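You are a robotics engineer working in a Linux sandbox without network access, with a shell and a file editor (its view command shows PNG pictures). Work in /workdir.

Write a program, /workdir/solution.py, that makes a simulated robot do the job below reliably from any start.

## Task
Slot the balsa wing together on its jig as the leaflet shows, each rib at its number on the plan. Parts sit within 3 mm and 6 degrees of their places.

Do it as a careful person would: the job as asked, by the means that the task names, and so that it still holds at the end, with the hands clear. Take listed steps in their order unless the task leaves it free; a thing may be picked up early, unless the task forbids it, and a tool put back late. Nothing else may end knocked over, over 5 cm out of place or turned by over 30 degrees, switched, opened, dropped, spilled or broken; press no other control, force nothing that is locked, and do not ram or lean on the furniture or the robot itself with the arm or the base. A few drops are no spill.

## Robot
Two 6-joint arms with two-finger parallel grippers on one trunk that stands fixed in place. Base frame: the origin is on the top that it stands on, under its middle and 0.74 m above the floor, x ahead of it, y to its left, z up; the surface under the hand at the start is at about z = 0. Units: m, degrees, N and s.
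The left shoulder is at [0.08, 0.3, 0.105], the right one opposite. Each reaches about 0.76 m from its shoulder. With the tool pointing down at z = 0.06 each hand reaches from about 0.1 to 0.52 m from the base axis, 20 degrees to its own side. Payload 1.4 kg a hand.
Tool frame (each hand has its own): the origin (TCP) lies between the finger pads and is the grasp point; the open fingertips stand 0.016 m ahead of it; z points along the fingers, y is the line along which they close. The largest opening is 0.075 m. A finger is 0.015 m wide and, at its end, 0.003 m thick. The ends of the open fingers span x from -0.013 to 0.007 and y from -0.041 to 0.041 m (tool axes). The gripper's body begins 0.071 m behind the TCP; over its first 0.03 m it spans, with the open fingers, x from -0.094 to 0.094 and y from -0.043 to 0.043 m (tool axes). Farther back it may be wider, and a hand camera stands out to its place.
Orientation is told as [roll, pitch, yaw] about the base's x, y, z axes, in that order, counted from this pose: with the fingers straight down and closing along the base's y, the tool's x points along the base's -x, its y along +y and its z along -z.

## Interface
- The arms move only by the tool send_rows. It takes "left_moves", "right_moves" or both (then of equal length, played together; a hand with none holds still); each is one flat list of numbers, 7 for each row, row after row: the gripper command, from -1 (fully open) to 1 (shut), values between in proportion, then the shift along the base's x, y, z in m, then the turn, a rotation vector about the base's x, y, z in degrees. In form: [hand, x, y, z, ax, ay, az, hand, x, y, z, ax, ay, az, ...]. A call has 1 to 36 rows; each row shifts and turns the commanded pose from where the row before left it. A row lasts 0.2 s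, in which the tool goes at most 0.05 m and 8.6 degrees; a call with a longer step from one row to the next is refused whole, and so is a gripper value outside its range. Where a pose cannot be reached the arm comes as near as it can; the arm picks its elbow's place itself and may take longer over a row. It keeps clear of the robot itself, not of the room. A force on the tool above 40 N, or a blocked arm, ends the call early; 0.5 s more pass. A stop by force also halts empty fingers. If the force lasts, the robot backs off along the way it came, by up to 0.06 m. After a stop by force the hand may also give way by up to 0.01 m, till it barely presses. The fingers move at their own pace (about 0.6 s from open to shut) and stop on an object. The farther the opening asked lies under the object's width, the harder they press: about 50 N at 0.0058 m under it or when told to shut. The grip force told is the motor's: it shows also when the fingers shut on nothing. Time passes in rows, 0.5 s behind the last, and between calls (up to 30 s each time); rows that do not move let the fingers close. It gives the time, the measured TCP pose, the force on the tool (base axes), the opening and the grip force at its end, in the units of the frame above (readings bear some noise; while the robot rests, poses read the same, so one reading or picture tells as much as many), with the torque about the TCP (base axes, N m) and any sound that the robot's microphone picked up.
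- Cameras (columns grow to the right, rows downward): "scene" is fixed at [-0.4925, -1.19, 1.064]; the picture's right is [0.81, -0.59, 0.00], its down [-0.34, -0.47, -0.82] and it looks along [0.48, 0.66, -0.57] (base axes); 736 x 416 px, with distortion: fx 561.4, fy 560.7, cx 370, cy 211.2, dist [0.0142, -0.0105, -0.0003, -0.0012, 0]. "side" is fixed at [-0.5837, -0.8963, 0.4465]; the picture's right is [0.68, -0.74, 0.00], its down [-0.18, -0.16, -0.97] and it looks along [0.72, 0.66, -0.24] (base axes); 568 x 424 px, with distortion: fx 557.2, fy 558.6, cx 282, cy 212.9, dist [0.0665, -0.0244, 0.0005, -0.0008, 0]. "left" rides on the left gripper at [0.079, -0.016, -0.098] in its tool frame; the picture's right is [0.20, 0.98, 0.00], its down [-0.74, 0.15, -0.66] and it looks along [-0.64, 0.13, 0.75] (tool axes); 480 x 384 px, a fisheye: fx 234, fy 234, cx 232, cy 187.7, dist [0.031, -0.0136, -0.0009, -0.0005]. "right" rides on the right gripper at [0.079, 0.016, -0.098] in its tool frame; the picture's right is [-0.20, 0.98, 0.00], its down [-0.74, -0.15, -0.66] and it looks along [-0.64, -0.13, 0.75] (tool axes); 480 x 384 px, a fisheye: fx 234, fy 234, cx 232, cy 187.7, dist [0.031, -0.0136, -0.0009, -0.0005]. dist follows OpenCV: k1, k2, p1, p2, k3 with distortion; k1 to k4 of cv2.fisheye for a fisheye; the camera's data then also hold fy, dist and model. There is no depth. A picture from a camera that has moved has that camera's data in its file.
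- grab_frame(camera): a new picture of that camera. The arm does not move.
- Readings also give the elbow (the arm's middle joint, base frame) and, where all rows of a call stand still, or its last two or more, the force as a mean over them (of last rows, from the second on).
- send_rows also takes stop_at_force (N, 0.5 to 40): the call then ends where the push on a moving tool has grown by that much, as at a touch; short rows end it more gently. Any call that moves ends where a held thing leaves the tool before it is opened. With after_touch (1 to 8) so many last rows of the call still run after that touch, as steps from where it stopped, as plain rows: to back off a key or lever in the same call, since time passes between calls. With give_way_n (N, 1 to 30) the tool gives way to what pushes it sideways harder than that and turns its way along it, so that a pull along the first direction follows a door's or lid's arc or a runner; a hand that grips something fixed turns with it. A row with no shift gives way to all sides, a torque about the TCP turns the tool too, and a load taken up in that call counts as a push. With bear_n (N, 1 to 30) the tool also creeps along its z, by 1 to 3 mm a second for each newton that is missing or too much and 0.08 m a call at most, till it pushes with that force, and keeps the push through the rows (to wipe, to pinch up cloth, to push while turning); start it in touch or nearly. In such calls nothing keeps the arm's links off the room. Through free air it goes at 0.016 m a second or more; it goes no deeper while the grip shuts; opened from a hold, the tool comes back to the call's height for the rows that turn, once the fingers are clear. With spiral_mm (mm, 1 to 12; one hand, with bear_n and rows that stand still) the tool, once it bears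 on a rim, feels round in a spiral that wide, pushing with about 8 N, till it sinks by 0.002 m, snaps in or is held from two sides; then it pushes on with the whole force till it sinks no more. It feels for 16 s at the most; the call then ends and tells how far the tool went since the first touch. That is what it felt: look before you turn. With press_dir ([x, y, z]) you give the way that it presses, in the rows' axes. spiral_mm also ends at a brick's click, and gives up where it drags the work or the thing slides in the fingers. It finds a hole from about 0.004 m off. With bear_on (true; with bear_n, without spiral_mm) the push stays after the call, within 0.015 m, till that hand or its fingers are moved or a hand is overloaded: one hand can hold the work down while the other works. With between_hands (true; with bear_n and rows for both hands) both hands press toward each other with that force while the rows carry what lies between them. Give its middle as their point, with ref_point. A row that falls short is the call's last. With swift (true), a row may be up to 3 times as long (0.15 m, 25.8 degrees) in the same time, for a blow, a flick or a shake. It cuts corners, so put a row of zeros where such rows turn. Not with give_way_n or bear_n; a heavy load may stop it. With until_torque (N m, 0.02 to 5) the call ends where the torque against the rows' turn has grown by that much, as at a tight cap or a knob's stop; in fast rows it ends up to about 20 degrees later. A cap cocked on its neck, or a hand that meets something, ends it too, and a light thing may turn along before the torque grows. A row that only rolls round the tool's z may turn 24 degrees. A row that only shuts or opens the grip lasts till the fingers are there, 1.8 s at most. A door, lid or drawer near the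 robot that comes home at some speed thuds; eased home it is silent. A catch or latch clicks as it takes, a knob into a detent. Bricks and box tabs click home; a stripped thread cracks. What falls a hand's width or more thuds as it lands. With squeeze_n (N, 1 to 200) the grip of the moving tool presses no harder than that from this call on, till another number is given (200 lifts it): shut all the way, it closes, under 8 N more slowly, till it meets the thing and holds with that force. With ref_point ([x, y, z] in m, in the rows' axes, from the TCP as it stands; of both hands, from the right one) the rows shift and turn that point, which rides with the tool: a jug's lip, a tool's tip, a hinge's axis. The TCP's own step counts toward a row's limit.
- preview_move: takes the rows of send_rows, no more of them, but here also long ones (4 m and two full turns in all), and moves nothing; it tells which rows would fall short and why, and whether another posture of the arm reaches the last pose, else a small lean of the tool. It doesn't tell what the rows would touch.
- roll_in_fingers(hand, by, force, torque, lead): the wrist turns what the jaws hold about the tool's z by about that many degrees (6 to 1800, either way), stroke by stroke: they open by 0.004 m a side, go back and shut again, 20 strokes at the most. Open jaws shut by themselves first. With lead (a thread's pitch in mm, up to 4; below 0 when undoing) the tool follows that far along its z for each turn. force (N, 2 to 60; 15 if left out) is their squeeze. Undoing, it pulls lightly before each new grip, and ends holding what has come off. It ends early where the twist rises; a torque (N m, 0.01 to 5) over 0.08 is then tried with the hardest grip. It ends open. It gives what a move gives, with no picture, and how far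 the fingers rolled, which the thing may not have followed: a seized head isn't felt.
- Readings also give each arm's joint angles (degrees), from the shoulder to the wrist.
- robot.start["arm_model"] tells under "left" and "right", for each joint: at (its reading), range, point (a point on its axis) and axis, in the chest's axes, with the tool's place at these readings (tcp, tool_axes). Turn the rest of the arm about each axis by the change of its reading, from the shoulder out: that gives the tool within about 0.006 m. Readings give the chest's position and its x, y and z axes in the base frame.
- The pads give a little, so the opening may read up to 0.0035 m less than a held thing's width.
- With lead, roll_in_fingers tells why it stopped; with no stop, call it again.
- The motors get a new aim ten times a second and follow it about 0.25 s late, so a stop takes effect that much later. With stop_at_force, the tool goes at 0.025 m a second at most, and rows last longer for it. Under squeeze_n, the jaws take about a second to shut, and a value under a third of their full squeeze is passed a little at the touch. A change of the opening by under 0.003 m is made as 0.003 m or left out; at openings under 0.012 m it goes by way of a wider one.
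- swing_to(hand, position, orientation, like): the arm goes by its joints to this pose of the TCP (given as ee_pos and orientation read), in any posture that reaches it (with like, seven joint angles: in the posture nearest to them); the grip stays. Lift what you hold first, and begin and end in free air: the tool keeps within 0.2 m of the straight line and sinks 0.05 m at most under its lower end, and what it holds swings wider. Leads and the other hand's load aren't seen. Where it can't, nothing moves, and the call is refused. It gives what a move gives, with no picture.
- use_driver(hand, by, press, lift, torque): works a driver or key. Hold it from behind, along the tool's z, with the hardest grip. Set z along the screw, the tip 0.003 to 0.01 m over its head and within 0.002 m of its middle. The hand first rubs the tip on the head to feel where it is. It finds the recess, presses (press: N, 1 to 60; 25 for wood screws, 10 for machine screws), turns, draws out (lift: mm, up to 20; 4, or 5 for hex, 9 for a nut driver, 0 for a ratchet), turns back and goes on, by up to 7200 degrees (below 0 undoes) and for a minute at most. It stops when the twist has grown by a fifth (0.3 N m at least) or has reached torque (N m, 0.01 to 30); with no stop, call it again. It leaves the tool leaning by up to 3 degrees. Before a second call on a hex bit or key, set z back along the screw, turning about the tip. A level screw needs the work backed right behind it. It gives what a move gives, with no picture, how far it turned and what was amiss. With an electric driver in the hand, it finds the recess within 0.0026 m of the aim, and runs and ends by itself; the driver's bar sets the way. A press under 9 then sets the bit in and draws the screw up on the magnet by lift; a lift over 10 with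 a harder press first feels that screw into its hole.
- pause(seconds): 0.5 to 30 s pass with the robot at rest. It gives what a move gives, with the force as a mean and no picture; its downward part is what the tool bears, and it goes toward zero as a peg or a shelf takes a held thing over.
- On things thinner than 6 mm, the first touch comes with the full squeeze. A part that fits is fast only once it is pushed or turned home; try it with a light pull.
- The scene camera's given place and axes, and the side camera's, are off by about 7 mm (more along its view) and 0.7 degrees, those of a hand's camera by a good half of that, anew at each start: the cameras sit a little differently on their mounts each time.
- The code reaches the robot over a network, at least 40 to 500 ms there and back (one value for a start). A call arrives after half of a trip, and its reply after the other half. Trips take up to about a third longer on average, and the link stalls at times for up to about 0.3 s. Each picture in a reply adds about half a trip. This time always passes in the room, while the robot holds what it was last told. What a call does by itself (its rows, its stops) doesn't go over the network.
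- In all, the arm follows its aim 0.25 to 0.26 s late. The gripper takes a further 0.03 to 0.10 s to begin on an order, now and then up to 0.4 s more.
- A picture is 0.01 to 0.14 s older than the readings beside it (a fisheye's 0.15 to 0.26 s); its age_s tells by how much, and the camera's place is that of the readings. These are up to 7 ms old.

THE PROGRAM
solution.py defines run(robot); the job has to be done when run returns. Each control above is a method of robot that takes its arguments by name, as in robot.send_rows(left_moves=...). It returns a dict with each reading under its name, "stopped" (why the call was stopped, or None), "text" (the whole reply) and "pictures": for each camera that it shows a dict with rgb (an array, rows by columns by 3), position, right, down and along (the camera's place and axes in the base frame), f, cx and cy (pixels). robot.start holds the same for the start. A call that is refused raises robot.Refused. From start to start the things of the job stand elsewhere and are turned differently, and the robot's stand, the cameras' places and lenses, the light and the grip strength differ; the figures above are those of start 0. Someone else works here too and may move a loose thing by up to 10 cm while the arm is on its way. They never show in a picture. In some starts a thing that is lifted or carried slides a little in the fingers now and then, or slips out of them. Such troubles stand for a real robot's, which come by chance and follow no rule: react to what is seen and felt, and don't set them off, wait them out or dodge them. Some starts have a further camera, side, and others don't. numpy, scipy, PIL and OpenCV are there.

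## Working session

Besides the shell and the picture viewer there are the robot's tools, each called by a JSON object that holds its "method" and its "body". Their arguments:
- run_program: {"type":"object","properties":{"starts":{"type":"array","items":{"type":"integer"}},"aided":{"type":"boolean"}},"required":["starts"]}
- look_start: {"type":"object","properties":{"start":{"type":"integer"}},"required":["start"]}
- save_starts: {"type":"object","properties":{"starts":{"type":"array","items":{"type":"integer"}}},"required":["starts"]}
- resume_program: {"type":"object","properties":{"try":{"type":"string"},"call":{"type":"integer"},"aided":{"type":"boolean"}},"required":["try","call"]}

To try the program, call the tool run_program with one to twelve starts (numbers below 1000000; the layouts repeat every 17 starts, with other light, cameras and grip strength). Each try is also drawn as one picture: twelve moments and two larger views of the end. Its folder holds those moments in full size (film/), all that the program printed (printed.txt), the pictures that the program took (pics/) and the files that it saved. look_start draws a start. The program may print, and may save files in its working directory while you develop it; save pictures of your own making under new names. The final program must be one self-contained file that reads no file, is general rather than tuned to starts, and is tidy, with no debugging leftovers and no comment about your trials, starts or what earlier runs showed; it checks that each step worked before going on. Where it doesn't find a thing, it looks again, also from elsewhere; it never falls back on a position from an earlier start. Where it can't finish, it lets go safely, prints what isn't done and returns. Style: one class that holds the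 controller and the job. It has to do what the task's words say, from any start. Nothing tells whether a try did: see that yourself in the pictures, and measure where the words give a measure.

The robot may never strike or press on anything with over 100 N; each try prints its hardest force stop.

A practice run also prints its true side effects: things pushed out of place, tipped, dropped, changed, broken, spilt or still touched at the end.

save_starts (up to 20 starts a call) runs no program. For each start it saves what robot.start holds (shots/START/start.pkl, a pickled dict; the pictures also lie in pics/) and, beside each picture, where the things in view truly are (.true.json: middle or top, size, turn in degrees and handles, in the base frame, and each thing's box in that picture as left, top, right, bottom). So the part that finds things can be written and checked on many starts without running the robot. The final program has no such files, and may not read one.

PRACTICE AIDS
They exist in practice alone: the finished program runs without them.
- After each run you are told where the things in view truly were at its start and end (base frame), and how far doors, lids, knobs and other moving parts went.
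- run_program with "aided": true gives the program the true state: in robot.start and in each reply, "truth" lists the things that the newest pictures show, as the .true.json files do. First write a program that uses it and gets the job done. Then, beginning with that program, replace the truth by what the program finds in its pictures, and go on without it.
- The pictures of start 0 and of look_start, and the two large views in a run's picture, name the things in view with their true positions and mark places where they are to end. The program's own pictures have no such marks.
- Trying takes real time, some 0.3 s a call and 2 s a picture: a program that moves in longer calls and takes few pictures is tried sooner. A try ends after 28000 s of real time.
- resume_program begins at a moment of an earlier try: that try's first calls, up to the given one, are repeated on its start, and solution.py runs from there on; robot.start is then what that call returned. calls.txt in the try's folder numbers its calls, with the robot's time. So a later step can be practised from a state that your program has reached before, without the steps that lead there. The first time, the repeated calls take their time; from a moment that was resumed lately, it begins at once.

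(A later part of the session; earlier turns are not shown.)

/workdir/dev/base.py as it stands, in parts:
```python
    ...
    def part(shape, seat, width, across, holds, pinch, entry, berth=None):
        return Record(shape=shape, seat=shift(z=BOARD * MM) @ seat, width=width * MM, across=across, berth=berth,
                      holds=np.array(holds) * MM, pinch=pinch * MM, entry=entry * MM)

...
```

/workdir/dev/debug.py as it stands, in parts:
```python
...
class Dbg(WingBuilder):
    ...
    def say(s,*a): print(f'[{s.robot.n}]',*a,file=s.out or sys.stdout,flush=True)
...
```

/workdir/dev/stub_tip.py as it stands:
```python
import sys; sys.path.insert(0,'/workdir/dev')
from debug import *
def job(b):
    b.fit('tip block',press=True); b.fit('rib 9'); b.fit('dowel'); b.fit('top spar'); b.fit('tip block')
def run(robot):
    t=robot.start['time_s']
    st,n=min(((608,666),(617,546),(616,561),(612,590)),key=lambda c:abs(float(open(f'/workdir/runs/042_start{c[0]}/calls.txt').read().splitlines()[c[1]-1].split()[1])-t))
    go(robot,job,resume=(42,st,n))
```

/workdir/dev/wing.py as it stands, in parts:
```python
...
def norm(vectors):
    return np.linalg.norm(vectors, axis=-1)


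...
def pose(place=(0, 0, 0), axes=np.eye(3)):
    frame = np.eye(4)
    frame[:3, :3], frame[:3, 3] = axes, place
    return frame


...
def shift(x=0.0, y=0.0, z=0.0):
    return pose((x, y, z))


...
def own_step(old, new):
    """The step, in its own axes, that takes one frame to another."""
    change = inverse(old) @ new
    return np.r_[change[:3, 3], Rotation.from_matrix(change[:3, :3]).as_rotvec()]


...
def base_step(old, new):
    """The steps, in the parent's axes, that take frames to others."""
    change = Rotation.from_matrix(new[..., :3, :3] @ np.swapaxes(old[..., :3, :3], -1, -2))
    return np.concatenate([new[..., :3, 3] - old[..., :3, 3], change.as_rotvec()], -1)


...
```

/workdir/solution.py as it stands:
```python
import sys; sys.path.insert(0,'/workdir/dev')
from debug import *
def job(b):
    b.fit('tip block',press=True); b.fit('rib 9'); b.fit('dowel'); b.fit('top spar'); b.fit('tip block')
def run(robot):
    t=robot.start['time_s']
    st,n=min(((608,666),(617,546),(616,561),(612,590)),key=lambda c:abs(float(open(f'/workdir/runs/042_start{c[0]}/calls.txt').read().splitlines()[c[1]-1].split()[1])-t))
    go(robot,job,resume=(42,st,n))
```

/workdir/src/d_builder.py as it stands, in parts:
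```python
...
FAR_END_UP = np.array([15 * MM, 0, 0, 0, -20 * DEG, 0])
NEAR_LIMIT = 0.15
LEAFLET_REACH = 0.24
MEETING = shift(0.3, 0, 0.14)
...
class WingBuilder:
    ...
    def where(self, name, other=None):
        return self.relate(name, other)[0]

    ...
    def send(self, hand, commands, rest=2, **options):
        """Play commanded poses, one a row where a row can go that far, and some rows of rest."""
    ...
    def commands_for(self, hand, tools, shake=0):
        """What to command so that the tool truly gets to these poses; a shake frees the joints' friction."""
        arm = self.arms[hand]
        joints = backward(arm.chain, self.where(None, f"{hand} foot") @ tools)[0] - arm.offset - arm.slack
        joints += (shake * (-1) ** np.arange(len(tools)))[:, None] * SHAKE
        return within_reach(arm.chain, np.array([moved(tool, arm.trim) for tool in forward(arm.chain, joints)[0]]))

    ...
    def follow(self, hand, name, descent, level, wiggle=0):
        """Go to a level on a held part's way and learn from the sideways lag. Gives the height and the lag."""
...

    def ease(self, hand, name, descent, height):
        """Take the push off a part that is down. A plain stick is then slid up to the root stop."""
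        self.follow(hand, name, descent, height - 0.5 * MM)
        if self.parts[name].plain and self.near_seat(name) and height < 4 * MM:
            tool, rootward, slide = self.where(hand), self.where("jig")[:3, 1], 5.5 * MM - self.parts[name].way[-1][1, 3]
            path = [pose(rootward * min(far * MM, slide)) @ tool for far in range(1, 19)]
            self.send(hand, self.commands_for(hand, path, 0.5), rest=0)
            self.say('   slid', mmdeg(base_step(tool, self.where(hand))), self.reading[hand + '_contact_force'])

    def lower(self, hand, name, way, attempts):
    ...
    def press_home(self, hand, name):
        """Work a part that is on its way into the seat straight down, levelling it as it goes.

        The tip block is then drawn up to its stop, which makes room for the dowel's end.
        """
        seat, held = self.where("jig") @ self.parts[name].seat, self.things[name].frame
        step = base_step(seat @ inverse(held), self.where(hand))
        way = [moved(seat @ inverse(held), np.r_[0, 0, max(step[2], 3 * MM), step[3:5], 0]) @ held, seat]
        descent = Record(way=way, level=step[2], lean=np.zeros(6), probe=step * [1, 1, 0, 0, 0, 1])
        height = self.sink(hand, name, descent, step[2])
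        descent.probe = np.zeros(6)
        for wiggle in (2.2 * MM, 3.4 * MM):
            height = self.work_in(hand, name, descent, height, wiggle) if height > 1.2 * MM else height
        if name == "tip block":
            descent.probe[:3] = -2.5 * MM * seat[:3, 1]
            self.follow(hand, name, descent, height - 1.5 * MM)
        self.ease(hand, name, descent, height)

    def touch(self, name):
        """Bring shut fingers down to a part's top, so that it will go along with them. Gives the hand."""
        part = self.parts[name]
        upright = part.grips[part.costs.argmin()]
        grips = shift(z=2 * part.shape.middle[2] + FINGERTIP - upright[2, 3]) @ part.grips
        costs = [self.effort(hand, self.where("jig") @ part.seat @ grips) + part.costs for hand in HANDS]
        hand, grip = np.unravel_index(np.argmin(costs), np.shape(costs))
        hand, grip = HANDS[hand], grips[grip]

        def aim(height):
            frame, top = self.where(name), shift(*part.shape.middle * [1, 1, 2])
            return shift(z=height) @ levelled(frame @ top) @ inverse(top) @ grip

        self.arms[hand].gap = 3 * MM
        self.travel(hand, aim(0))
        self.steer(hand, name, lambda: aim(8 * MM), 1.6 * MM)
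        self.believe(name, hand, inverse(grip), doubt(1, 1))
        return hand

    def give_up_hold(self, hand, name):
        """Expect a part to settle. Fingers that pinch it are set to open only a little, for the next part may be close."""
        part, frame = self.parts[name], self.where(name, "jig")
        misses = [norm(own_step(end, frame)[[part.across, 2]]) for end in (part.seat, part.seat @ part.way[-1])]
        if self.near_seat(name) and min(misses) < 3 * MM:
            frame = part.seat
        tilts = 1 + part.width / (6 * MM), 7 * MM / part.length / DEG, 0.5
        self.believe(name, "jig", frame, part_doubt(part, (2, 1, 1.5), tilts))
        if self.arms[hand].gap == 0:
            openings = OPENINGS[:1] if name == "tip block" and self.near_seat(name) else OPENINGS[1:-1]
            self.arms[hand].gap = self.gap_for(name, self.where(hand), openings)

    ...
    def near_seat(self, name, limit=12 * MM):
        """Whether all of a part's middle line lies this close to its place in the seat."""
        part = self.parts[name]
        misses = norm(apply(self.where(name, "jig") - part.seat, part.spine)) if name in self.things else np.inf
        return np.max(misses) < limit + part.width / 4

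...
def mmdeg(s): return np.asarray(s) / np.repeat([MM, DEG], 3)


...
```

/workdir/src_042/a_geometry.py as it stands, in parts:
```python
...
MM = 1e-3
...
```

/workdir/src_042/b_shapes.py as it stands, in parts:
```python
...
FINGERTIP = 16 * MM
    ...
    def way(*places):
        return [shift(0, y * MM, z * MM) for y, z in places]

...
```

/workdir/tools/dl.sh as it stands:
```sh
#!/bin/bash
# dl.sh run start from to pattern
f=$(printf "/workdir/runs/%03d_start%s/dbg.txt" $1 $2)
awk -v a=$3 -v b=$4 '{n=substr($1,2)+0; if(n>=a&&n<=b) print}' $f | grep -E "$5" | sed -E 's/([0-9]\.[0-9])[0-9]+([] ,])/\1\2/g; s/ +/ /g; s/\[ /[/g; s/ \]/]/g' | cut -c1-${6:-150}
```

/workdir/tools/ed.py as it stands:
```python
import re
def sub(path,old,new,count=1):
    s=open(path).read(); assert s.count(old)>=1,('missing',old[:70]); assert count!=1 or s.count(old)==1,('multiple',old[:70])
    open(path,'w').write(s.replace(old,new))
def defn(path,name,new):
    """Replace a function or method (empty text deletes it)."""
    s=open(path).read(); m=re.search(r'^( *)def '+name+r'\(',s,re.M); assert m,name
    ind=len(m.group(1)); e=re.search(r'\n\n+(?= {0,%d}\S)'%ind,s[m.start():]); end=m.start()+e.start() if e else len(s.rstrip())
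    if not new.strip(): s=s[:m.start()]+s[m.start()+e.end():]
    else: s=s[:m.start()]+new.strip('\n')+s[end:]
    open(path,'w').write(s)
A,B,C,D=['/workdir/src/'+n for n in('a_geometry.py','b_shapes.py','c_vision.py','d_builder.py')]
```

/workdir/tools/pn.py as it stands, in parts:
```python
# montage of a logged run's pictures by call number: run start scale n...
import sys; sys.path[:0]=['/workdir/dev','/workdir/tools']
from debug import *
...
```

{"method": "resume_program", "body": {"try": "042_start608", "call": 666, "aided": true}}

```text
start 608: the program ran to its end; ended at 1937 s after 239 calls; force stops 0; side effects: none; picture: runs/045_start608/film.png
truly, at the start (base frame, m): number one rib middle [0.388, -0.229, 0.018], turned 180.0 degrees; number two rib middle [0.289, -0.226, 0.018], turned -180.0 degrees; number three rib middle [0.454, -0.224, 0.018], turned 180.0 degrees; number four rib middle [0.223, -0.222, 0.018], turned -180.0 degrees; number five rib middle [0.355, -0.22, 0.018], turned -180.0 degrees; number six rib middle [0.487, -0.217, 0.018], turned -180.0 degrees; number seven rib middle [0.256, -0.215, 0.018], turned -180.0 degrees; number eight rib middle [0.421, -0.213, 0.018], turned -180.0 degrees; number nine rib middle [0.322, -0.211, 0.018], turned -180.0 degrees; main spar middle [0.327, 0.186, 0.019], turned -159.0 degrees; rear spar middle [0.381, 0.354, 0.018], turned 0.0 degrees; trailing edge strip middle [0.38, 0.472, 0.016], turned 6.0 degrees; leading edge dowel middle [0.383, 0.386, 0.016], turned 0.0 degrees; top spar middle [0.383, 0.42, 0.016], turned 0.0 degrees; wing tip block middle [0.458, 0.028, 0.008], turned -171.0 degrees; black gear middle [0.343, -0.41, 0.019], turned -90.0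 degrees
truly, at the end (base frame, m): number one rib middle [0.305, 0.25, 0.024], turned -90.0 degrees; number two rib middle [0.303, 0.21, 0.024], turned -90.0 degrees; number three rib middle [0.3, 0.17, 0.024], turned -90.0 degrees; number four rib middle [0.298, 0.13, 0.024], turned -90.0 degrees; number five rib middle [0.296, 0.09, 0.024], turned -90.0 degrees; number six rib middle [0.294, 0.05, 0.024], turned -90.0 degrees; number seven rib middle [0.292, 0.01, 0.024], turned -90.0 degrees; number eight rib middle [0.289, -0.03, 0.024], turned -90.0 degrees; number nine rib middle [0.287, -0.07, 0.024], turned -90.0 degrees; main spar middle [0.271, 0.087, 0.019], turned -90.0 degrees; rear spar middle [0.317, 0.087, 0.018], turned -90.0 degrees; trailing edge strip middle [0.365, 0.093, 0.016], turned -90.0 degrees; leading edge dowel middle [0.241, 0.093, 0.019], turned -90.0 degrees; top spar middle [0.271, 0.094, 0.033], turned -90.0 degrees; wing tip block middle [0.295, -0.088, 0.02], turned -90.0 degrees; ball bearing middle [0.233, -0.41, 0.017], turned -90.0 degrees
the dowel isn't where it was
calls 905 sim 1937.0 cpu 53 wall 788
```

```bash
cd /workdir && tools/dl.sh 45 608 666 905 "down|state|TROUBLE|plan|lowered|slid|held|gap" 150 | head -110
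```

```text
[668] state tip block [0.1 0.9 -0.1 0.8 -0.7 -0.9] 1.7 2.6 truth (array([-0.2, 1.1 , 0.]), -92.0, 0, [0.0, 0.0])
[670] state tip block [-0.0 1.2 -0.0 -0.0 -0.0 -1.4] 2.2 1.7 truth (array([-0.2, 1.1 , 0.]), -92.0, 0, [0.0, 0.0])
[678] down 5.0 [-0.3 0.9 5.4 -0.1 -0. -1.5] lean [0.3 0.3 0.] -0.3
[679] down 2.1 [-0.8 1.1 1.9 -0.1 0.1 -1.5] lean [0.8 0.6 0.0] 0.0
[680] down -1.4 [-0.5 1.5 0.6 -0.1 0.1 -1.5] lean [1.2 0.7 0.0] 4.2
[681] down -2.7 [0.0 1.0 0.3 -0.1 0.4 -1.7] lean [1.3 1.0 0.1] 4.9
[682] down -1.2 [0.2 0.2 0.4 0.5 0.1 -0.5] lean [1.2 -0.2 0.3] 3.7
[683] down -0.2 [0.7 -0.6 0.3 0.7 0.3 -0.3] lean [0.8 -1.2 0.5] 4.3
[689] state tip block [-0.3 0.4 0.6 -0.5 0.7 -0.9] 1.6 2.5 truth (array([-0.2, 1.1 , 0.]), -91.0, 0, [0.0, 0.0])
[691] state tip block [-0.2 0.7 0.1 -0.8 0.1 -1.4] 1.9 1.6 truth (array([-0.2, 1.1 , 0.]), -91.0, 0, [0.0, 0.0])
[693] state rib 9 [0.2 0.5 0.2 0.1 0.0 -0.2] 0.8 0.7 truth (array([0.5, 0.5, 0.]), -90.0, 0, [0.0, 0.0])
[693] state rib 9 [0.2 0.5 0.2 0.1 0.0 -0.2] 0.8 0.7 truth (array([0.5, 0.5, 0.]), -90.0, 0, [0.0, 0.0])
[693] state dowel [146.0 295.8 -3.1 -0.0 0.1 90.0] 501.8 335.4 truth (array([143.2, 293.5 , -3.3]), 0.0, 0, [0.0, 0.0])
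[693] plan dowel left grip 4 fetch [0 0] 0.0 direct 0.0 None
[703] gap 7.0
[707] held [-0. -0. -0.0 -0. -0. -0.0]
[711] down 23.3 [-1.2 -5.6 23.5 -3.1 0.1 -0.0] lean [0.2 -0.2 0.0] -1.7
[712] down 22.6 [-1.2 -6.1 22.4 -2.9 0.2 -0.0] lean [0.5 -0.2 0.0] -1.7
[713] down 19.2 [-0.0 -6.2 18.9 -3.1 0.1 0.0] lean [0.2 -0.1 0.0] -0.1
[714] down 15.7 [-0.1 -0.9 15.7 -3.0 0.2 0.5] lean [-0.0 -0.2 -0.1] 0.2
[715] down 12.4 [-1.2 -1.6 11.8 -3.4 0.1 0.1] lean [0.2 1.4 -0.2] 0.3
[716] down 8.5 [-1.1 -0.7 8.6 -3.0 0.3 0.1] lean [0.6 2.4 -0.3] 0.6
[717] down 5.3 [-0.4 -0.7 6.1 -2.3 0.4 -0.0] lean [0.6 2.5 -0.3] 2.6
[718] down 2.8 [-0.3 -0.6 5.8 -1.8 0.2 -0.1] lean [0.7 2.5 -0.2] 7.7
[719] down 1.0 [0.0 -0.5 4.4 -1.3 0.1 -0.2] lean [0.6 2.5 -0.1] 11.9
[720] down 2.4 [0.4 -0.5 4.3 -1.5 -0.0 0.0] lean [0.3 2.5 -0.1] W 9.4
[721] down 1.0 [0.5 -0.4 3.9 -1.1 -0.0 -0.0] lean [-0.0 2.5 -0.1] 12.0
[722] down -0.8 [0.1 -0.5 2.7 -0.8 -0.1 -0.1] lean [-0.1 2.5 -0.0] 12.1
[722] lowered 2.7 probe [0. 0. 0.] part [0.2 -0.7 2.4 -0.8 -0.1 -0.1] in hand [0.0 -0.0 -0.0 -0.1 -0. -0.0]
[723] down 7.2 [0.6 -0.3 6.2 -1.8 -0.1 0.1] lean [-0.5 1.9 -0.1] -1.6
[725] down 6.5 [0.5 -1.0 6.4 -2.4 -0.0 0.1] lean [-1.0 2.5 -0.2] 0.2
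[726] down 5.8 [-0.8 -1.3 5.5 -2.3 -0.0 -0.1] lean [-0.7 2.5 -0.1] 0.3
[727] down 5.1 [-1.0 -1.1 4.4 -2.0 0.2 -0.1] lean [-0.4 2.5 -0.1] -0.8
[728] down 1.2 [-1.2 -1.7 3.1 -1.4 0.1 -0.3] lean [0.0 2.5 0.0] 9.2
[729] down -1.7 [-0.0 -0.9 1.5 -1.0 -0.0 -0.1] lean [0.0 2.5 0.1] 13.8
[730] down -0.4 [0.2 -0.6 1.1 -0.8 0.1 -0.] lean [-0.1 2.5 0.0] W 5.4
[731] down -2.1 [0.0 -0.5 1. -1. 0.0 0.0] lean [-0.2 2.5 0.0] 8.8
[732] down -3.8 [0.0 -0.6 -0.0 -0.9 -0.1 -0.1] lean [-0.2 2.5 0.0] 13.4
[732] lowered -0.1 probe [-0.0 0.1 -0.0] part [0.1 -0.8 -0.3 -0.9 -0.1 -0.1] in hand [0.0 -0.0 0. -0.7 0. -0.0]
[733] down -0.6 [-0.1 -0.6 0.5 -0.7 0.0 -0.1] lean [-0.2 2.5 0.1] 7.4
[734] slid [0.2 -0.3 0.1 -0.9 -0.0 0.0] [0.7, -3.9, 4.6]
[740] TROUBLE the dowel isn't where it was
[761] cand slide 0.0 1.8 -2.0
[761] cand slide 0.0 1.8 -2.0
[761] cand slide 0.0 1.8 -2.0
[761] cand slide 0.0 1.8 -2.0
[761] cand slide 0.0 2.0 -2.0
[761] cand slide 0.0 2.0 -2.0
[761] cand slide 0.0 2.0 -2.0
[761] cand slide 0.0 2.0 -2.0
[761] cand slide 0.0 2.0 -2.0
[761] cand slide 0.0 2.0 -2.0
[761] cand slide -12.0 0.7 -2.7
[761] cand slide 12.0 0.7 -2.7
[761] cand slide 0.0 2.0 -2.0
[761] cand slide 0.0 2.0 -2.0
[761] cand slide -5.0 0.5 -4.0
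[761] cand slide 5.0 0.5 -4.0
[761] cand slide -12.0 0.7 -2.7
[761] cand slide 12.0 0.7 -2.7
[764] cand slide -1.0 2.0 -2.2
[764] cand slide 1.0 2.0 -2.2
[764] cand slide 0.0 1.9 -2.0
[764] cand slide 0.0 1.9 -2.0
[764] state dowel [-0.2 -0.7 5.0 -2.0 0.1 -0.0] 10.8 10.8 truth (array([0.2, 0.5 , 5.7]), -90.0, 2, [0.0, 0.0])
[764] plan dowel right grip 12 fetch [0 0] 0.4 direct 0.4 None
[777] gap 7.3
[778] down 2.6 [0.1 -0.9 4.4 -0.9 -0. -0.3] lean [-0.2 0.3 0.0] 4.0
[779] down 1.1 [-0.5 -0.5 4.0 -0.3 -0.2 -0.3] lean [-0.2 0.5 0.1] 3.9
[780] down -0.7 [0.1 -1.2 3.4 0.1 -0.3 -0.4] lean [-0.5 1.0 0.2] 9.2
[781] down 1.4 [-0.6 -0.5 3.8 -0.5 -0.0 0.1] lean [-0.1 1.3 0.1] W 6.4
[782] down 0.6 [-0.0 -0.6 3.8 -0.3 -0.0 0.0] lean [-0.1 1.6 0.1] 8.5
[783] down -1.0 [-0.8 -0.3 3.7 -0.2 -0.1 0.0] lean [0.2 1.8 0.1] 9.8
[784] down 1.7 [-0.3 -0.1 3.7 -0.7 0.1 -0.0] lean [0.4 1.9 0.1] W 2.9
[785] down 0.4 [-0.3 -0.3 3.2 -0.4 0. -0.0] lean [0.6 2.1 0.1] 8.3
[786] down -1.6 [-0.4 -0.2 2.8 -0.2 -0.0 0.] lean [0.8 2.2 0.1] 7.2
[787] down 2.4 [-0.2 0.1 3.9 -1.1 0.3 -0.0] lean [0.9 2.1 0.1] 3.8
[788] slid [-0. 0.1 0.9 -0. 0.1 0.1] [0.6, 2.4, 0.3]
[794] state dowel [-0.1 -0.5 5.3 -2.1 0.4 -0.0] 11.5 11.3 truth (array([0.2, 1.5 , 5.7]), -90.0, 2, [0.0, 0.0])
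[796] state dowel [-0.4 -0.7 5.4 -2.0 0.4 0.0] 11.3 11.2 truth (array([0.2, 1.5 , 5.7]), -90.0, 2, [0.0, 0.0])
[796] plan dowel right grip 12 fetch [0 0] 0.4 direct 0.4 None
[808] gap 6.7
[812] held [0.0 -0.0 0.0 -0.0 0. 0.0]
[816] down 23.3 [-0.7 -6.4 23.9 -2.9 0.0 0.0] lean [0.0 0.1 -0.0] -1.8
[817] down 20.6 [-1.9 -6.8 21.4 -3.0 0.1 0.0] lean [0.6 0.5 -0.0] -0.9
[818] down 18.1 [-0.6 -3.0 20.5 -2.6 -0.0 0.1] lean [0.6 -0.9 -0.0] -1.3
[819] down 17.3 [-0.0 -2.6 19.0 -2.7 -0.0 0.] lean [0.2 -1.6 -0.0] 0.6
[820] down 15.8 [-1.3 -2.7 16.3 -3.1 0.0 0.1] lean [0.6 -0.5 -0.1] 0.5
[821] down 13.1 [-0.4 -2.0 15.6 -3.3 0.1 0.0] lean [0.4 1.2 -0.1] 0.6
[822] down 12.3 [-0.9 -1.7 13.0 -3.5 0.0 -0.0] lean [0.6 2.5 -0.0] 1.0
[823] down 9.7 [-0.4 -1.8 10.6 -3.5 0.1 -0.1] lean [0.6 2.5 -0.] -1.6
[824] down 7.3 [0.0 -2.2 7.5 -2.9 0.1 -0.2] lean [0.4 2.5 0.1] -0.8
[825] down 4.3 [0.1 -2.6 5.9 -2.2 -0.1 -0.3] lean [0.2 2.5 0.3] 4.3
[826] down 2.7 [0.0 -2.5 5.4 -1.6 -0.2 -0.2] lean [0.1 2.5 0.4] 4.7
[827] down 0.7 [-0.6 -2.3 4.8 -1.4 -0.2 -0.1] lean [0.3 2.5 0.4] 8.8
[828] down 2.9 [-0.4 -1.7 3.5 -1.8 0.0 0.3] lean [0.5 2.5 0.3] W -2.4
[829] down 0.3 [1.0 -2.7 0.4 -1.2 0.1 0.0] lean [-0.0 2.5 0.3] -0.8
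[830] down -2.8 [-0.5 -2.2 -1.1 -1.1 0.0 0.3] lean [0.2 2.5 0.1] 1.1
[831] down -4.5 [0.2 -2.4 -1.1 -1.1 0.1 0.1] lean [0.1 2.5 0.1] 4.5
[831] lowered -1.1 probe [0. 0. 0.] part [0.2 -2.8 -1.6 -1.1 0.1 0.1] in hand [0.0 -0.0 0.0 -0.1 0. 0.0]
[832] down -1.6 [0.4 -2.1 -0.6 -1.2 0.1 0.1] lean [-0.1 2.5 0.0] -0.6
[833] slid [0.9 -0.5 1.1 -0.5 0.2 -0.0] [-2.5, -3.5, -2.4]
[839] state dowel [0.3 -0.2 0.4 -0.4 0.0 -0.1] 1.7 2.3 truth (array([0.2, 0.5 , -0.3]), -90.0, 0, [0.0, 0.0])
[841] state dowel [0.6 0.3 0.8 -0.6 0.2 -0.2] 2.7 3.6 truth (array([0.2, 0.5 , -0.3]), -90.0, 0, [0.0, 0.0])
[841] plan dowel left grip 3 fetch [0 0] 0.8 direct 0.8 None
[857] gap 6.5
[858] down -1.2 [1.1 -2.8 1.0 0.0 -0.2 0.3] lean [-0.2 -0.3 -0.1] 8.6
[859] down -3.7 [0.6 -3.4 0.3 0.1 -0.2 0.0] lean [-0.2 -0.4 -0.1] 15.0
[860] down -0.1 [0.7 -3.4 1.3 -0.6 -0.4 0.0] lean [-0.6 1.2 -0.1] 3.8
[861] slid [0.8 0.8 0.6 -0.7 0.1 0.2] [-0.1, -3.7, 3.5]
```

```bash
cd /workdir && cat > /tmp/e6.py <<'E'
import sys; sys.path.insert(0,'/workdir/tools')
from ed import *
sub(D,'''        upright = part.grips[part.costs.argmin()]
        grips = shift(z=2 * part.shape.middle[2] + FINGERTIP - upright[2, 3]) @ part.grips
''','''        grips = ONTO_NOSE @ part.grips
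''')
sub(D,'''"""Bring shut fingers down to a part's top, so that it will go along with them. Gives the hand."""''',
'''"""Bring shut fingers down to the tip block's nose, so that it will go along with them. Gives the hand."""''')
sub(D,'''NEAR_LIMIT = 0.15
''','''ONTO_NOSE = shift(-33 * MM, 4 * MM, 6.5 * MM)
NEAR_LIMIT = 0.15
''')
sub(D,'''    def ease(self, hand, name, descent, height):
        """Take the push off a part that is down. A plain stick is then slid up to the root stop."""
        self.follow(hand, name, descent, height - 0.5 * MM)
        if self.parts[name].plain and self.near_seat(name) and height < 4 * MM:
            tool, rootward, slide = self.where(hand), self.where("jig")[:3, 1], 5.5 * MM - self.parts[name].way[-1][1, 3]
            path = [pose(rootward * min(far * MM, slide)) @ tool for far in range(1, 19)]
            self.send(hand, self.commands_for(hand, path, 0.5), rest=0)
            self.say('   slid', mmdeg(base_step(tool, self.where(hand))), self.reading[hand + '_contact_force'])
''','''    def slide(self, hand, far, deep=0):
        """Shift a hand toward the wing's root, a little at a time."""
        tool, rootward = shift(z=-deep) @ self.where(hand), self.where("jig")[:3, 1]
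        path = [pose(rootward * far * share) @ tool for share in np.linspace(0.1, 1.8, 18).clip(max=1)]
        self.send(hand, self.commands_for(hand, path, 0.5), rest=0)
        self.say('   slid', mmdeg(base_step(tool, self.where(hand))), self.reading[hand + '_contact_force'])

    def ease(self, hand, name, descent, height):
        """Take the push off a part that is down. A plain stick is then slid up to the root stop.

        Fingers that bear on the tip block draw it up to its own stop, which makes room for those sticks' ends.
        """
        self.follow(hand, name, descent, height - 0.5 * MM)
        if self.near_seat(name) and height < 4 * MM:
            if self.parts[name].plain:
                self.slide(hand, 5.5 * MM - self.parts[name].way[-1][1, 3])
            elif self.arms[hand].gap:
                self.slide(hand, -8 * MM, 2 * MM)
''')
sub(D,'''        """Work a part that is on its way into the seat straight down, levelling it as it goes.

        The tip block is then drawn up to its stop, which makes room for the dowel's end.
        """
''','''        """Work a part that is on its way into the seat straight down, levelling it as it goes."""
''')
sub(D,'''        if name == "tip block":
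            descent.probe[:3] = -2.5 * MM * seat[:3, 1]
            self.follow(hand, name, descent, height - 1.5 * MM)
''','')
sub(D,'''        part, frame = self.parts[name], self.where(name, "jig")
        misses = [norm(own_step(end, frame)[[part.across, 2]]) for end in (part.seat, part.seat @ part.way[-1])]
        if self.near_seat(name) and min(misses) < 3 * MM:
''','''        part, frame, pinched = self.parts[name], self.where(name, "jig"), self.arms[hand].gap == 0
        miss = norm(own_step(part.seat @ part.way[-1], frame)[[part.across, 2]])
        if self.near_seat(name) and (miss < 3 * MM or not pinched):
''')
sub(D,'''        if self.arms[hand].gap == 0:
            openings''','''        if pinched:
            openings''')
E
python /tmp/e6.py && ./mk && sed -i "s/b.fit('dowel'); b.fit('top spar'); b.fit('tip block')/b.fit('dowel')/" dev/stub_tip.py && cp dev/stub_tip.py solution.py && ./mkfinal
```

```text
1849 lines; longest 127
```

{"method": "resume_program", "body": {"try": "042_start608", "call": 666, "aided": true}}

```text
start 608: the program ran to its end; ended at 1988 s after 269 calls; force stops 0; side effects: none; picture: runs/046_start608/film.png
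truly, at the start (base frame, m): number one rib middle [0.388, -0.229, 0.018], turned 180.0 degrees; number two rib middle [0.289, -0.226, 0.018], turned -180.0 degrees; number three rib middle [0.454, -0.224, 0.018], turned 180.0 degrees; number four rib middle [0.223, -0.222, 0.018], turned -180.0 degrees; number five rib middle [0.355, -0.22, 0.018], turned -180.0 degrees; number six rib middle [0.487, -0.217, 0.018], turned -180.0 degrees; number seven rib middle [0.256, -0.215, 0.018], turned -180.0 degrees; number eight rib middle [0.421, -0.213, 0.018], turned -180.0 degrees; number nine rib middle [0.322, -0.211, 0.018], turned -180.0 degrees; main spar middle [0.327, 0.186, 0.019], turned -159.0 degrees; rear spar middle [0.381, 0.354, 0.018], turned 0.0 degrees; trailing edge strip middle [0.38, 0.472, 0.016], turned 6.0 degrees; leading edge dowel middle [0.383, 0.386, 0.016], turned 0.0 degrees; top spar middle [0.383, 0.42, 0.016], turned 0.0 degrees; wing tip block middle [0.458, 0.028, 0.008], turned -171.0 degrees; black gear middle [0.343, -0.41, 0.019], turned -90.0 degrees
truly, at the end (base frame, m): number one rib middle [0.305, 0.25, 0.024], turned -90.0 degrees; number two rib middle [0.303, 0.21, 0.024], turned -90.0 degrees; number three rib middle [0.301, 0.17, 0.024], turned -90.0 degrees; number four rib middle [0.298, 0.13, 0.024], turned -90.0 degrees; number five rib middle [0.296, 0.09, 0.024], turned -90.0 degrees; number six rib middle [0.294, 0.05, 0.024], turned -90.0 degrees; number seven rib middle [0.292, 0.01, 0.024], turned -90.0 degrees; number eight rib middle [0.289, -0.03, 0.024], turned -90.0 degrees; number nine rib middle [0.287, -0.07, 0.024], turned -90.0 degrees; main spar middle [0.271, 0.087, 0.019], turned -90.0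 degrees; rear spar middle [0.317, 0.087, 0.018], turned -90.0 degrees; trailing edge strip middle [0.365, 0.093, 0.016], turned -90.0 degrees; leading edge dowel middle [0.24, 0.094, 0.019], turned -90.0 degrees; top spar middle [0.383, 0.42, 0.016], turned 0.0 degrees; wing tip block middle [0.295, -0.089, 0.02], turned -90.0 degrees; ball bearing middle [0.233, -0.41, 0.017], turned -90.0 degrees
the dowel isn't where it was
calls 935 sim 1987.7 cpu 44 wall 738
```

{"method": "resume_program", "body": {"try": "042_start617", "call": 546, "aided": true}}

```text
start 617: the program ran to its end; ended at 1340 s after 66 calls; force stops 0; side effects: none; picture: runs/047_start617/film.png
truly, at the start (base frame, m): number one rib middle [0.388, -0.329, 0.018], turned 180.0 degrees; number two rib middle [0.289, -0.326, 0.018], turned -180.0 degrees; number three rib middle [0.454, -0.324, 0.018], turned 180.0 degrees; number four rib middle [0.223, -0.322, 0.018], turned -180.0 degrees; number five rib middle [0.355, -0.32, 0.018], turned -180.0 degrees; number six rib middle [0.487, -0.317, 0.018], turned -180.0 degrees; number seven rib middle [0.256, -0.315, 0.018], turned -180.0 degrees; number eight rib middle [0.421, -0.313, 0.018], turned -180.0 degrees; number nine rib middle [0.322, -0.311, 0.018], turned -180.0 degrees; main spar middle [0.201, 0.088, 0.018], turned -35.0 degrees; rear spar middle [0.383, 0.239, 0.018], turned 1.0 degrees; trailing edge strip middle [0.38, 0.372, 0.016], turned 6.0 degrees; leading edge dowel middle [0.383, 0.286, 0.016], turned 0.0 degrees; top spar middle [0.383, 0.32, 0.016], turned 0.0 degrees; wing tip block middle [0.456, -0.147, 0.008], turned -14.0 degrees; black gear middle [0.343, -0.51, 0.019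], turned -90.0 degrees
truly, at the end (base frame, m): number one rib middle [0.305, 0.15, 0.024], turned -90.0 degrees; number two rib middle [0.302, 0.11, 0.024], turned -90.0 degrees; number three rib middle [0.3, 0.07, 0.024], turned -90.0 degrees; number four rib middle [0.298, 0.03, 0.024], turned -90.0 degrees; number five rib middle [0.296, -0.01, 0.024], turned -90.0 degrees; number six rib middle [0.294, -0.05, 0.024], turned -90.0 degrees; number seven rib middle [0.291, -0.09, 0.024], turned -90.0 degrees; number eight rib middle [0.289, -0.13, 0.024], turned -90.0 degrees; number nine rib middle [0.287, -0.17, 0.024], turned -90.0 degrees; main spar middle [0.271, -0.013, 0.019], turned -90.0 degrees; rear spar middle [0.317, -0.013, 0.018], turned -90.0 degrees; trailing edge strip middle [0.365, -0.007, 0.016], turned -90.0 degrees; leading edge dowel middle [0.241, -0.006, 0.019], turned -90.0 degrees; top spar middle [0.383, 0.32, 0.016], turned 0.0 degrees; wing tip block middle [0.296, -0.189, 0.02], turned -89.0 degrees; ball bearing middle [0.233, -0.51, 0.017], turned -90.0 degrees
calls 612 sim 1339.7 cpu 8 wall 150
```

```bash
cd /workdir && tools/dl.sh 46 608 666 905 "down|state|TROUBLE|plan|lowered|slid " 130 | head -50; echo; tools/dl.sh 47 617 500 905 "down|state|TROUBLE|plan|lowered|slid " 130 | head -50
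```

```text
[668] state tip block [0.1 1.0 0.1 0.4 -0.6 -1.0] 1.8 2.8 truth (array([-0.2, 1.1 , 0.]), -92.0, 0, [0.0, 0.0])
[670] state tip block [-0.1 1.2 0.0 0.0 0.0 -1.5] 2.3 2.1 truth (array([-0.2, 1.1 , 0.]), -92.0, 0, [0.0, 0.0])
[678] down 5.6 [0.0 2.3 5.8 -0.1 0.0 -1.5] lean [0.1 -0.1 -0.] -0.9
[679] down 2.5 [0.9 2.0 2.5 -0.0 0.0 -1.6] lean [-0.1 -0.2 0.0] 0.4
[680] down -0.7 [-0.6 1.4 0.4 -0.0 0.1 -1.5] lean [0.3 -0. 0.0] 5.0
[681] down -2.9 [-0.1 1.0 0.0 -0.0 0.2 -1.7] lean [0.6 0.4 0.1] 6.4
[682] down -0.5 [-0.5 1.0 0.5 0.0 0.3 -0.3] lean [0.8 -0.1 0.2] 3.4
[683] slid [0.5 -2.4 2.0 2.0 0.1 -0.5] [3.1, 4.0, 6.1]
[689] state tip block [-0.4 0.8 0.2 -0.4 0.4 -1.1] 1.7 2.4 truth (array([-0.2, 1.1 , 0.]), -91.0, 0, [0.0, 0.0])
[691] state tip block [-0.4 0.8 0.0 -0.6 0.0 -1.3] 1.9 1.8 truth (array([-0.2, 1.1 , 0.]), -91.0, 0, [0.0, 0.0])
[693] state rib 9 [0.2 0.6 0.2 0.2 0.0 -0.3] 0.9 0.9 truth (array([0.5, 0.5, 0.]), -90.0, 0, [0.0, 0.0])
[693] state rib 9 [0.2 0.6 0.2 0.2 0.0 -0.3] 0.9 0.9 truth (array([0.5, 0.5, 0.]), -90.0, 0, [0.0, 0.0])
[693] state dowel [146.0 295.8 -3.1 -0.0 0.1 90.0] 501.7 335.5 truth (array([143.2, 293.5 , -3.3]), 0.0, 0, [0.0, 0.0])
[693] plan dowel left grip 4 fetch [0 0] 0.0 direct 0.0 None
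[711] down 23.3 [-0.7 -6.8 23.8 -3.4 0. -0.2] lean [0.0 0.3 0.1] -0.3
[712] down 22.6 [-0.6 -6.0 23.0 -3.2 -0. -0.1] lean [0.0 0.3 0.2] -1.0
[713] down 19.8 [-0.9 -5.8 20.5 -3.2 -0.0 -0.1] lean [0.1 0.2 0.2] -1.9
[714] down 17.3 [-0.2 -3.6 18.0 -3.1 0.0 0.2] lean [-0.1 0.3 0.1] -0.7
[715] down 14.8 [-0.7 -0.9 14.6 -3.4 -0.0 0.3] lean [-0.1 1.0 -0.0] 0.3
[716] down 11.3 [-1.6 -0.9 11.8 -3.5 0.0 0.1] lean [0.4 2.2 -0.0] -1.2
[717] down 8.5 [-0.8 -0.9 9.3 -3.0 0.1 0.2] lean [0.6 2.5 -0.2] -0.8
[718] down 6.0 [-0.4 -0.7 6.9 -2.5 0.2 0.] lean [0.7 2.5 -0.2] 0.2
[719] down 3.7 [-0.1 -0.8 5.5 -2.1 0.1 -0.1] lean [0.6 2.5 -0.1] 4.3
[720] down 2.2 [-0.4 -1.6 5.3 -1.3 -0.0 -0.3] lean [0.7 2.5 0.0] 7.1
[721] down 0.6 [0.1 -0.8 4.9 -1.1 -0.2 -0.1] lean [0.5 2.5 0.1] 11.9
[722] down 2.9 [0.5 -0.7 4.9 -1.6 -0.3 0.1] lean [0.1 2.5 0.0] W 6.3
[723] down 1.7 [0.3 -0.9 4.6 -1.3 -0.1 0.1] lean [-0.0 2.5 -0.0] 10.6
[724] down -0.1 [0.3 -1.0 4.0 -1.1 -0.4 -0.1] lean [-0.3 2.5 0.0] 12.5
[724] lowered 4.1 probe [0. 0. 0.] part [0.5 -1.3 3.7 -1.1 -0.4 -0.1] in hand [-0.0 -0. -0.1 -0.0 -0. -0.0]
[725] down 8.6 [0.7 -0.6 8.9 -2.5 -0.5 0.2] lean [-0.7 2.1 -0.0] -0.1
[727] down 7.9 [0.0 -1.3 7.9 -2.9 -0.3 0.0] lean [-1.0 2.5 -0.1] -0.1
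[728] down 7.2 [-1.0 -2.1 6.8 -2.7 -0.2 -0.2] lean [-0.7 2.5 0.] 0.7
[729] down 6.5 [-1.0 -1.9 6.5 -2.5 -0.2 -0.3] lean [-0.4 2.5 0.1] 0.1
[730] down 3.2 [-0.4 -1.6 4.9 -2.0 -0.2 -0.2] lean [-0.3 2.5 0.2] 4.3
[731] down 1.6 [-0.7 -1.8 4.5 -1.6 -0.3 -0.2] lean [-0.0 2.5 0.3] 8.5
[732] down -0.2 [-0.3 -1.4 3.0 -1.1 -0.2 -0.0] lean [0.0 2.5 0.3] 10.9
[733] down 1.0 [-0.0 -1.1 2.5 -1.4 -0.4 -0.0] lean [-0.0 2.5 0.3] W 7.0
[734] down -0.7 [0.3 -1.1 2.2 -1.1 -0.3 -0.0] lean [-0.2 2.5 0.3] 8.5
[735] down -2.6 [0.3 -0.9 0.8 -0.8 -0.4 -0.0] lean [-0.4 2.5 0.3] 13.3
[735] lowered 0.8 probe [-0.0 0.1 -0.0] part [0.4 -1.2 0.5 -0.8 -0.4 -0.0] in hand [-0.0 -0.0 -0.2 -0.8 -0.0 -0.0]
[736] down 0.3 [-0.1 -0.9 1.6 -1.1 -0.4 -0.0] lean [-0.4 2.5 0.2] 8.2
[737] slid [0.9 -0.3 0.3 -1.1 -0.1 0.0] [1.4, -3.4, 4.2]
[743] state dowel [2.7 0.1 2.8 2.7 0.1 3.6] 13.8 14.2 truth (array([0.2, 0.5 , 5.7]), -90.0, 2, [0.0, 0.0])
[745] TROUBLE the dowel isn't where it was
[771] state dowel [0.2 -1.7 5.8 -2.0 0.3 -0.0] 11.8 11.8 truth (array([0.2, 0.5 , 5.7]), -90.0, 2, [0.0, 0.0])
[773] state dowel [0.1 0.7 5.7 -2.7 0.3 -0.2] 13.4 12.3 truth (array([0.2, 0.5 , 5.7]), -90.0, 2, [0.0, 0.0])
[773] plan dowel left grip 5 fetch [0 0] 0.3 direct 0.3 None
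[783] down 3.2 [-0.2 1.4 5.5 -1.5 0.2 -0.4] lean [0.3 0.0 0.1] 6.6
[784] down 2.3 [0.5 1.9 5.2 -1.0 0.2 -0.1] lean [0.2 -0.1 0.2] 9.4
[785] down 0.4 [0.3 1.9 4.8 -0.1 -0.1 -0.2] lean [0.2 -0.3 0.3] 14.6

[548] state tip block [0.7 -1.2 0.0 -1.1 0.1 1.0] 2.0 2.7 truth (array([0.7, 0.1 , 0.]), -89.0, 0, [0.0, 0.0])
[550] state tip block [0.7 -0.9 0.0 -0.4 0.1 1.2] 1.8 1.7 truth (array([0.7, 0.1 , 0.]), -89.0, 0, [0.0, 0.0])
[558] down 5.4 [2.0 -0.1 5.1 0.0 -0.0 1.3] lean [-0.0 -0.1 -0.0] 1.2
[559] down 1.8 [0.7 -0.7 2.1 -0.0 0.1 1.2] lean [0.4 0.1 -0.0] 1.5
[560] down -1.2 [0.5 -0.0 0.5 0.0 0.2 1.3] lean [1.1 0.0 -0.0] 5.8
[561] down -2.8 [0.1 -0.1 0.0 0.0 0.2 1.4] lean [1.9 -0.1 -0.1] 15.6
[562] down -0.5 [0.3 0.3 0.7 -0.2 0.3 0.5] lean [1.8 -0.2 -0.4] 2.9
[563] slid [0.1 -2.6 1.5 1.8 -0.3 -0.4] [2.3, 2.3, 10.2]
[569] state tip block [0.4 -1.1 0.0 -1.0 0.2 1.1] 1.9 2.7 truth (array([0.7, 0.1 , 0.]), -89.0, 0, [0.0, 0.0])
[571] state tip block [0.4 -0.9 -0.1 -0.5 0.0 1.2] 1.7 2.0 truth (array([0.7, 0.1 , 0.]), -89.0, 0, [0.0, 0.0])
[573] state rib 9 [0.2 0.4 0.3 -0.9 -0. 0.0] 0.9 0.9 truth (array([0.5, 0.5, 0.]), -90.0, 3, [0.0, 0.0])
[573] state rib 9 [0.2 0.4 0.3 -0.9 -0. 0.0] 0.9 0.9 truth (array([0.5, 0.5, 0.]), -90.0, 3, [0.0, 0.0])
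[573] state dowel [146.4 295.9 -3.2 0.0 0.0 90.0] 502.1 429.4 truth (array([143.2, 293.5 , -3.3]), 0.0, 0, [0.0, 0.0])
[573] plan dowel left grip 4 fetch [0 0] 0.0 direct 0.0 None
[594] down 23.3 [-0.9 -5.8 23.7 -2.9 0.0 -0.0] lean [0.1 -0.1 0.0] -1.8
[595] down 20.5 [-0.8 -4.8 20.1 -2.7 0.0 -0.0] lean [0.3 -0.7 0.0] 1.6
[596] down 16.8 [-1.2 -1.7 16.7 -2.8 0.0 0.0] lean [0.6 -1.2 -0.0] -1.4
[597] down 13.5 [0.0 -0.6 13.7 -3.3 -0.0 0.3] lean [0.2 0.0 -0.1] -1.5
[598] down 10.4 [-0.5 -0.7 11.1 -3.0 0.0 0.1] lean [0.2 1.0 -0.2] 0.6
[599] down 7.9 [-0.3 -0.6 7.4 -2.5 0.0 0.] lean [0.1 1.9 -0.2] 0.8
[600] down 4.2 [-0.1 -0.7 4.8 -1.9 0.2 -0.1] lean [0.1 2.5 -0.1] 0.9
[601] down 1.5 [-0.3 -0.3 1.8 -1.4 0.2 -0.1] lean [0.2 2.5 -0.1] 0.2
[602] down -1.5 [0.8 0.0 -1.0 -1.0 0.1 0.0] lean [-0.1 2.4 -0.1] 0.1
[603] down -4.3 [1.0 0.0 -1.9 -1.0 0.1 0.0] lean [-0.6 2.4 -0.1] 2.1
[604] down -5.2 [0.5 -0.2 -2.3 -1.0 0.0 -0.0] lean [-0.9 2.5 -0.0] 7.9
[604] lowered -2.3 probe [0. 0. 0.] part [0.5 -0.5 -2.6 -1.0 0.1 -0.0] in hand [-0.0 -0. -0.1 -0.0 0.0 -0.0]
[605] down -2.8 [0.3 -0.2 -1.5 -0.9 0.0 -0.0] lean [-1.1 2.5 -0.0] -0.8
[606] slid [1.3 -0.2 -0.0 -1.1 0.0 0.2] [0.7, -3.8, -0.8]
[612] state dowel [0.6 -1.6 -0.4 0.6 -0.4 0.4] 3.6 0.8 truth (array([1.2, 1.5 , -0.3]), -90.0, 0, [0.0, 0.0])
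[612] state dowel [0.6 -1.6 -0.4 0.6 -0.4 0.4] 3.6 0.8 truth (array([1.2, 1.5 , -0.3]), -90.0, 0, [0.0, 0.0])
```

```bash
cd /workdir && sed -i 's/self.slide(hand, -8 \* MM, 2 \* MM)/self.slide(hand, -18 * MM, 1 * MM)/' src/d_builder.py && ./mk && sed "s/; b.fit('rib 9'); b.fit('dowel')//" dev/stub_tip.py > solution.py
for f in runs/0{31,32,42}_start*/dbg.txt; do echo -n "$(dirname $f | cut -d/ -f2) "; awk '/plan dowel/{exit} /state tip block/{l=$0} END{printf "%s", l}' $f | sed -E 's/([0-9]\.[0-9])[0-9]+([] ,])/\1\2/g; s/ +/ /g; s/.*tip block//; s/truth .array//; s/, \[0.0, 0.0\]\)//' | tr -d '\n'; echo "  dowel plans: $(grep -c 'plan dowel' $f) block: $(grep -c 'plan tip block' $f)"; done
```

```text
031_start220  [-0.1 -0.1 -0.2 0.1 -0.0 -0.1] 0.5 0.5 ([-0.2, 0.1 , 0. ]), -90.0, 0  dowel plans: 1 block: 2
031_start311  [ 0.4 -0.9 -0.5 -1.1 -0.3 -0.6] 2.0 2.0 ([0.7, 0.1 , 0. ]), -91.0, 0  dowel plans: 1 block: 1
031_start312  [ 0.3 -0.0 0.0 -0.0 0.4 0.2] 0.7 0.5 ([0.7, 0.1 , 0. ]), -90.0, 0  dowel plans: 1 block: 2
031_start324  [-0.3 -0.6 -0.3 -1.0 0.2 0.5] 1.2 1.2 ([-0.2, 1.1 , 0. ]), -89.0, 0  dowel plans: 1 block: 1
031_start327  [-0. -0.8 -0.2 -0.7 -0.2 -0.1 ] 1.0 1.4 ([0.7, 0.1 , 0. ]), -90.0, 0  dowel plans: 1 block: 1
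031_start332  [ 0.2 -0.9 -0.2 -1.0 -0.0 0.2] 1.3 1.2 ([0.7, 0.1 , 0. ]), -90.0, 0  dowel plans: 1 block: 1
031_start336  [ 0.3 -0.5 0.4 -0.1 0.4 -0.1] 1.0 1.0 ([0.7, 0.1 , 0. ]), -90.0, 0  dowel plans: 1 block: 1
031_start353   dowel plans: 0 block: 0
031_start364  [ 0.2 -0.1 -0.1 -0.4 -0.0 0.2] 0.5 0.8 ([0.7, 0.1 , 0. ]), -89.0, 0  dowel plans: 1 block: 1
031_start374  [ 0.7 -0.1 -0.0 -1.1 -0.3 -0.1] 0.9 1.2 ([0.7, 1.1 , 0. ]), -90.0, 0  dowel plans: 1 block: 1
031_start387  [ 0.6 -0.4 0.3 -0.2 0.3 0.0] 1.0 1.0 ([0.7, 0.1 , 0. ]), -90.0, 0  dowel plans: 1 block: 1
031_start408  [ 0.3 -0.8 -0.0 -0.8 -0.2 -0.0] 1.0 1.5 ([0.7, 0.1 , 0. ]), -90.0, 0  dowel plans: 1 block: 1
032_start101  [ 0.1 -0.0 -0.6 0.1 -0.3 0.1] 0.9 1.0 ([-0.2, 0.1 , 0. ]), -90.0, 0  dowel plans: 1 block: 2
032_start102  [ 0.1 -1.0 -0.2 -1.0 -0.3 0.3] 1.4 1.3 ([0.7, 0.1 , 0. ]), -90.0, 0  dowel plans: 1 block: 1
032_start118  [ 0.3 -0.3 -0.5 -0.0 -0.4 0.7] 1.2 2.1 ([0.7, 0.1 , 0. ]), -89.0, 0  dowel plans: 1 block: 2
032_start121  [ 0.0 -0.2 -0.3 0.0 0.3 0.2] 0.9 0.8 ([-0.2, 0.1 , 0. ]), -90.0, 0  dowel plans: 1 block: 2
032_start353  [ 0.3 -0.3 0.3 -0.0 -0.4 0.0] 1.1 1.5 ([0.7, 0.1 , 0. ]), -90.0, 0  dowel plans: 1 block: 1
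032_start361  [ 0.6 -1.1 -0.0 -1.0 -0.0 0.8] 1.8 2.2 ([0.7, 0.1 , 0. ]), -89.0, 0  dowel plans: 1 block: 1
032_start500  [ 0.4 -0.4 -0.3 0.0 -0.0 0.5] 1.0 1.5 ([0.7, 0.1 , 0. ]), -89.0, 0  dowel plans: 1 block: 2
032_start501  [-0.2 -0.3 -0.4 -1.1 -0.0 -1.0] 2.1 2.1 ([-0.2, 0.1 , 0. ]), -91.0, 0  dowel plans: 1 block: 2
032_start502  [ 0.3 -0.4 -0.1 -0.8 -0.0 0.6] 0.9 1.1 ([0.7, 1.1 , 0. ]), -89.0, 0  dowel plans: 1 block: 1
032_start503  [ 0.2 -0.8 -0.1 -1.2 -0.0 0.3] 1.2 1.2 ([0.7, 0.1 , 0. ]), -90.0, 0  dowel plans: 1 block: 1
032_start504  [-0.1 -0.9 -0.4 -1.3 -0.6 -1.1] 2.6 3.5 ([-0.2, 0.1 , 0. ]), -91.0, 0  dowel plans: 1 block: 2
032_start505  [ 0.2 -0.7 -0.2 -0.9 -0.0 0.1] 1.0 0.7 ([0.7, 0.1 , 0. ]), -90.0, 0  dowel plans: 1 block: 1
042_start608  [-0.1 1.1 0.1 -0.1 0.1 -1.4] 2.1 2.0 ([-0.2, 1.1 , 0. ]), -92.0, 0  dowel plans: 7 block: 1
042_start611  [ 0.5 -0.2 -0.6 0.0 -0.4 0.7] 1.3 2.1 ([0.7, 0.1 , 0. ]), -89.0, 0  dowel plans: 1 block: 2
042_start612  [ 0.0 -0.8 -0.0 -1.1 0.0 0.5] 1.2 1.4 ([0.7, 0.1 , 0. ]), -89.0, 0  dowel plans: 1 block: 1
042_start613  [ 0.0 -0.9 0.0 -1.0 0.0 0.5] 1.3 1.6 ([-0.2, 0.1 , 0. ]), -89.0, 0  dowel plans: 1 block: 2
042_start614  [ 0.0 0.1 -0.2 -0.1 0.2 -0.1] 0.7 0.8 ([0.7, 0.1 , 0. ]), -90.0, 0  dowel plans: 1 block: 2
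042_start615  [ 0.1 -0.2 -0.1 -0.0 -0.0 -0.3] 0.8 0.7 ([-0.2, 0.1 , 0. ]), -90.0, 0  dowel plans: 1 block: 1
042_start616  [ 0.4 0.5 -0.1 -0.3 0.0 -1.0] 1.5 1.4 ([0.7, 0.1 , 0. ]), -91.0, 0  dowel plans: 1 block: 1
042_start617  [ 0.7 -0.9 -0.0 -0.5 0.0 1.2 ] 1.8 1.8 ([0.7, 0.1 , 0. ]), -89.0, 0  dowel plans: 1 block: 1
042_start618  [ 0.0 -0.2 -0.6 0.1 -0.2 0.4] 0.9 1.5 ([-0.2, 0.1 , 0. ]), -89.0, 0  dowel plans: 1 block: 2
042_start622  [ 0.4 -0.3 -0.1 -1. 0.1 0.4] 0.9 1.2 ([0.7, 1.1 , 0. ]), -89.0, 0  dowel plans: 1 block: 1
042_start628  [ 0.5 -0.5 0.2 -0.1 0.2 0.3] 1.0 0.7 ([0.7, 0.1 , 0. ]), -90.0, 0  dowel plans: 1 block: 2
042_start645  [ 0.7 -0.3 -0.1 0.0 0.1 0.1] 0.9 1.1 ([0.7, 0.1 , 0. ]), -90.0, 0  dowel plans: 1 block: 2
```

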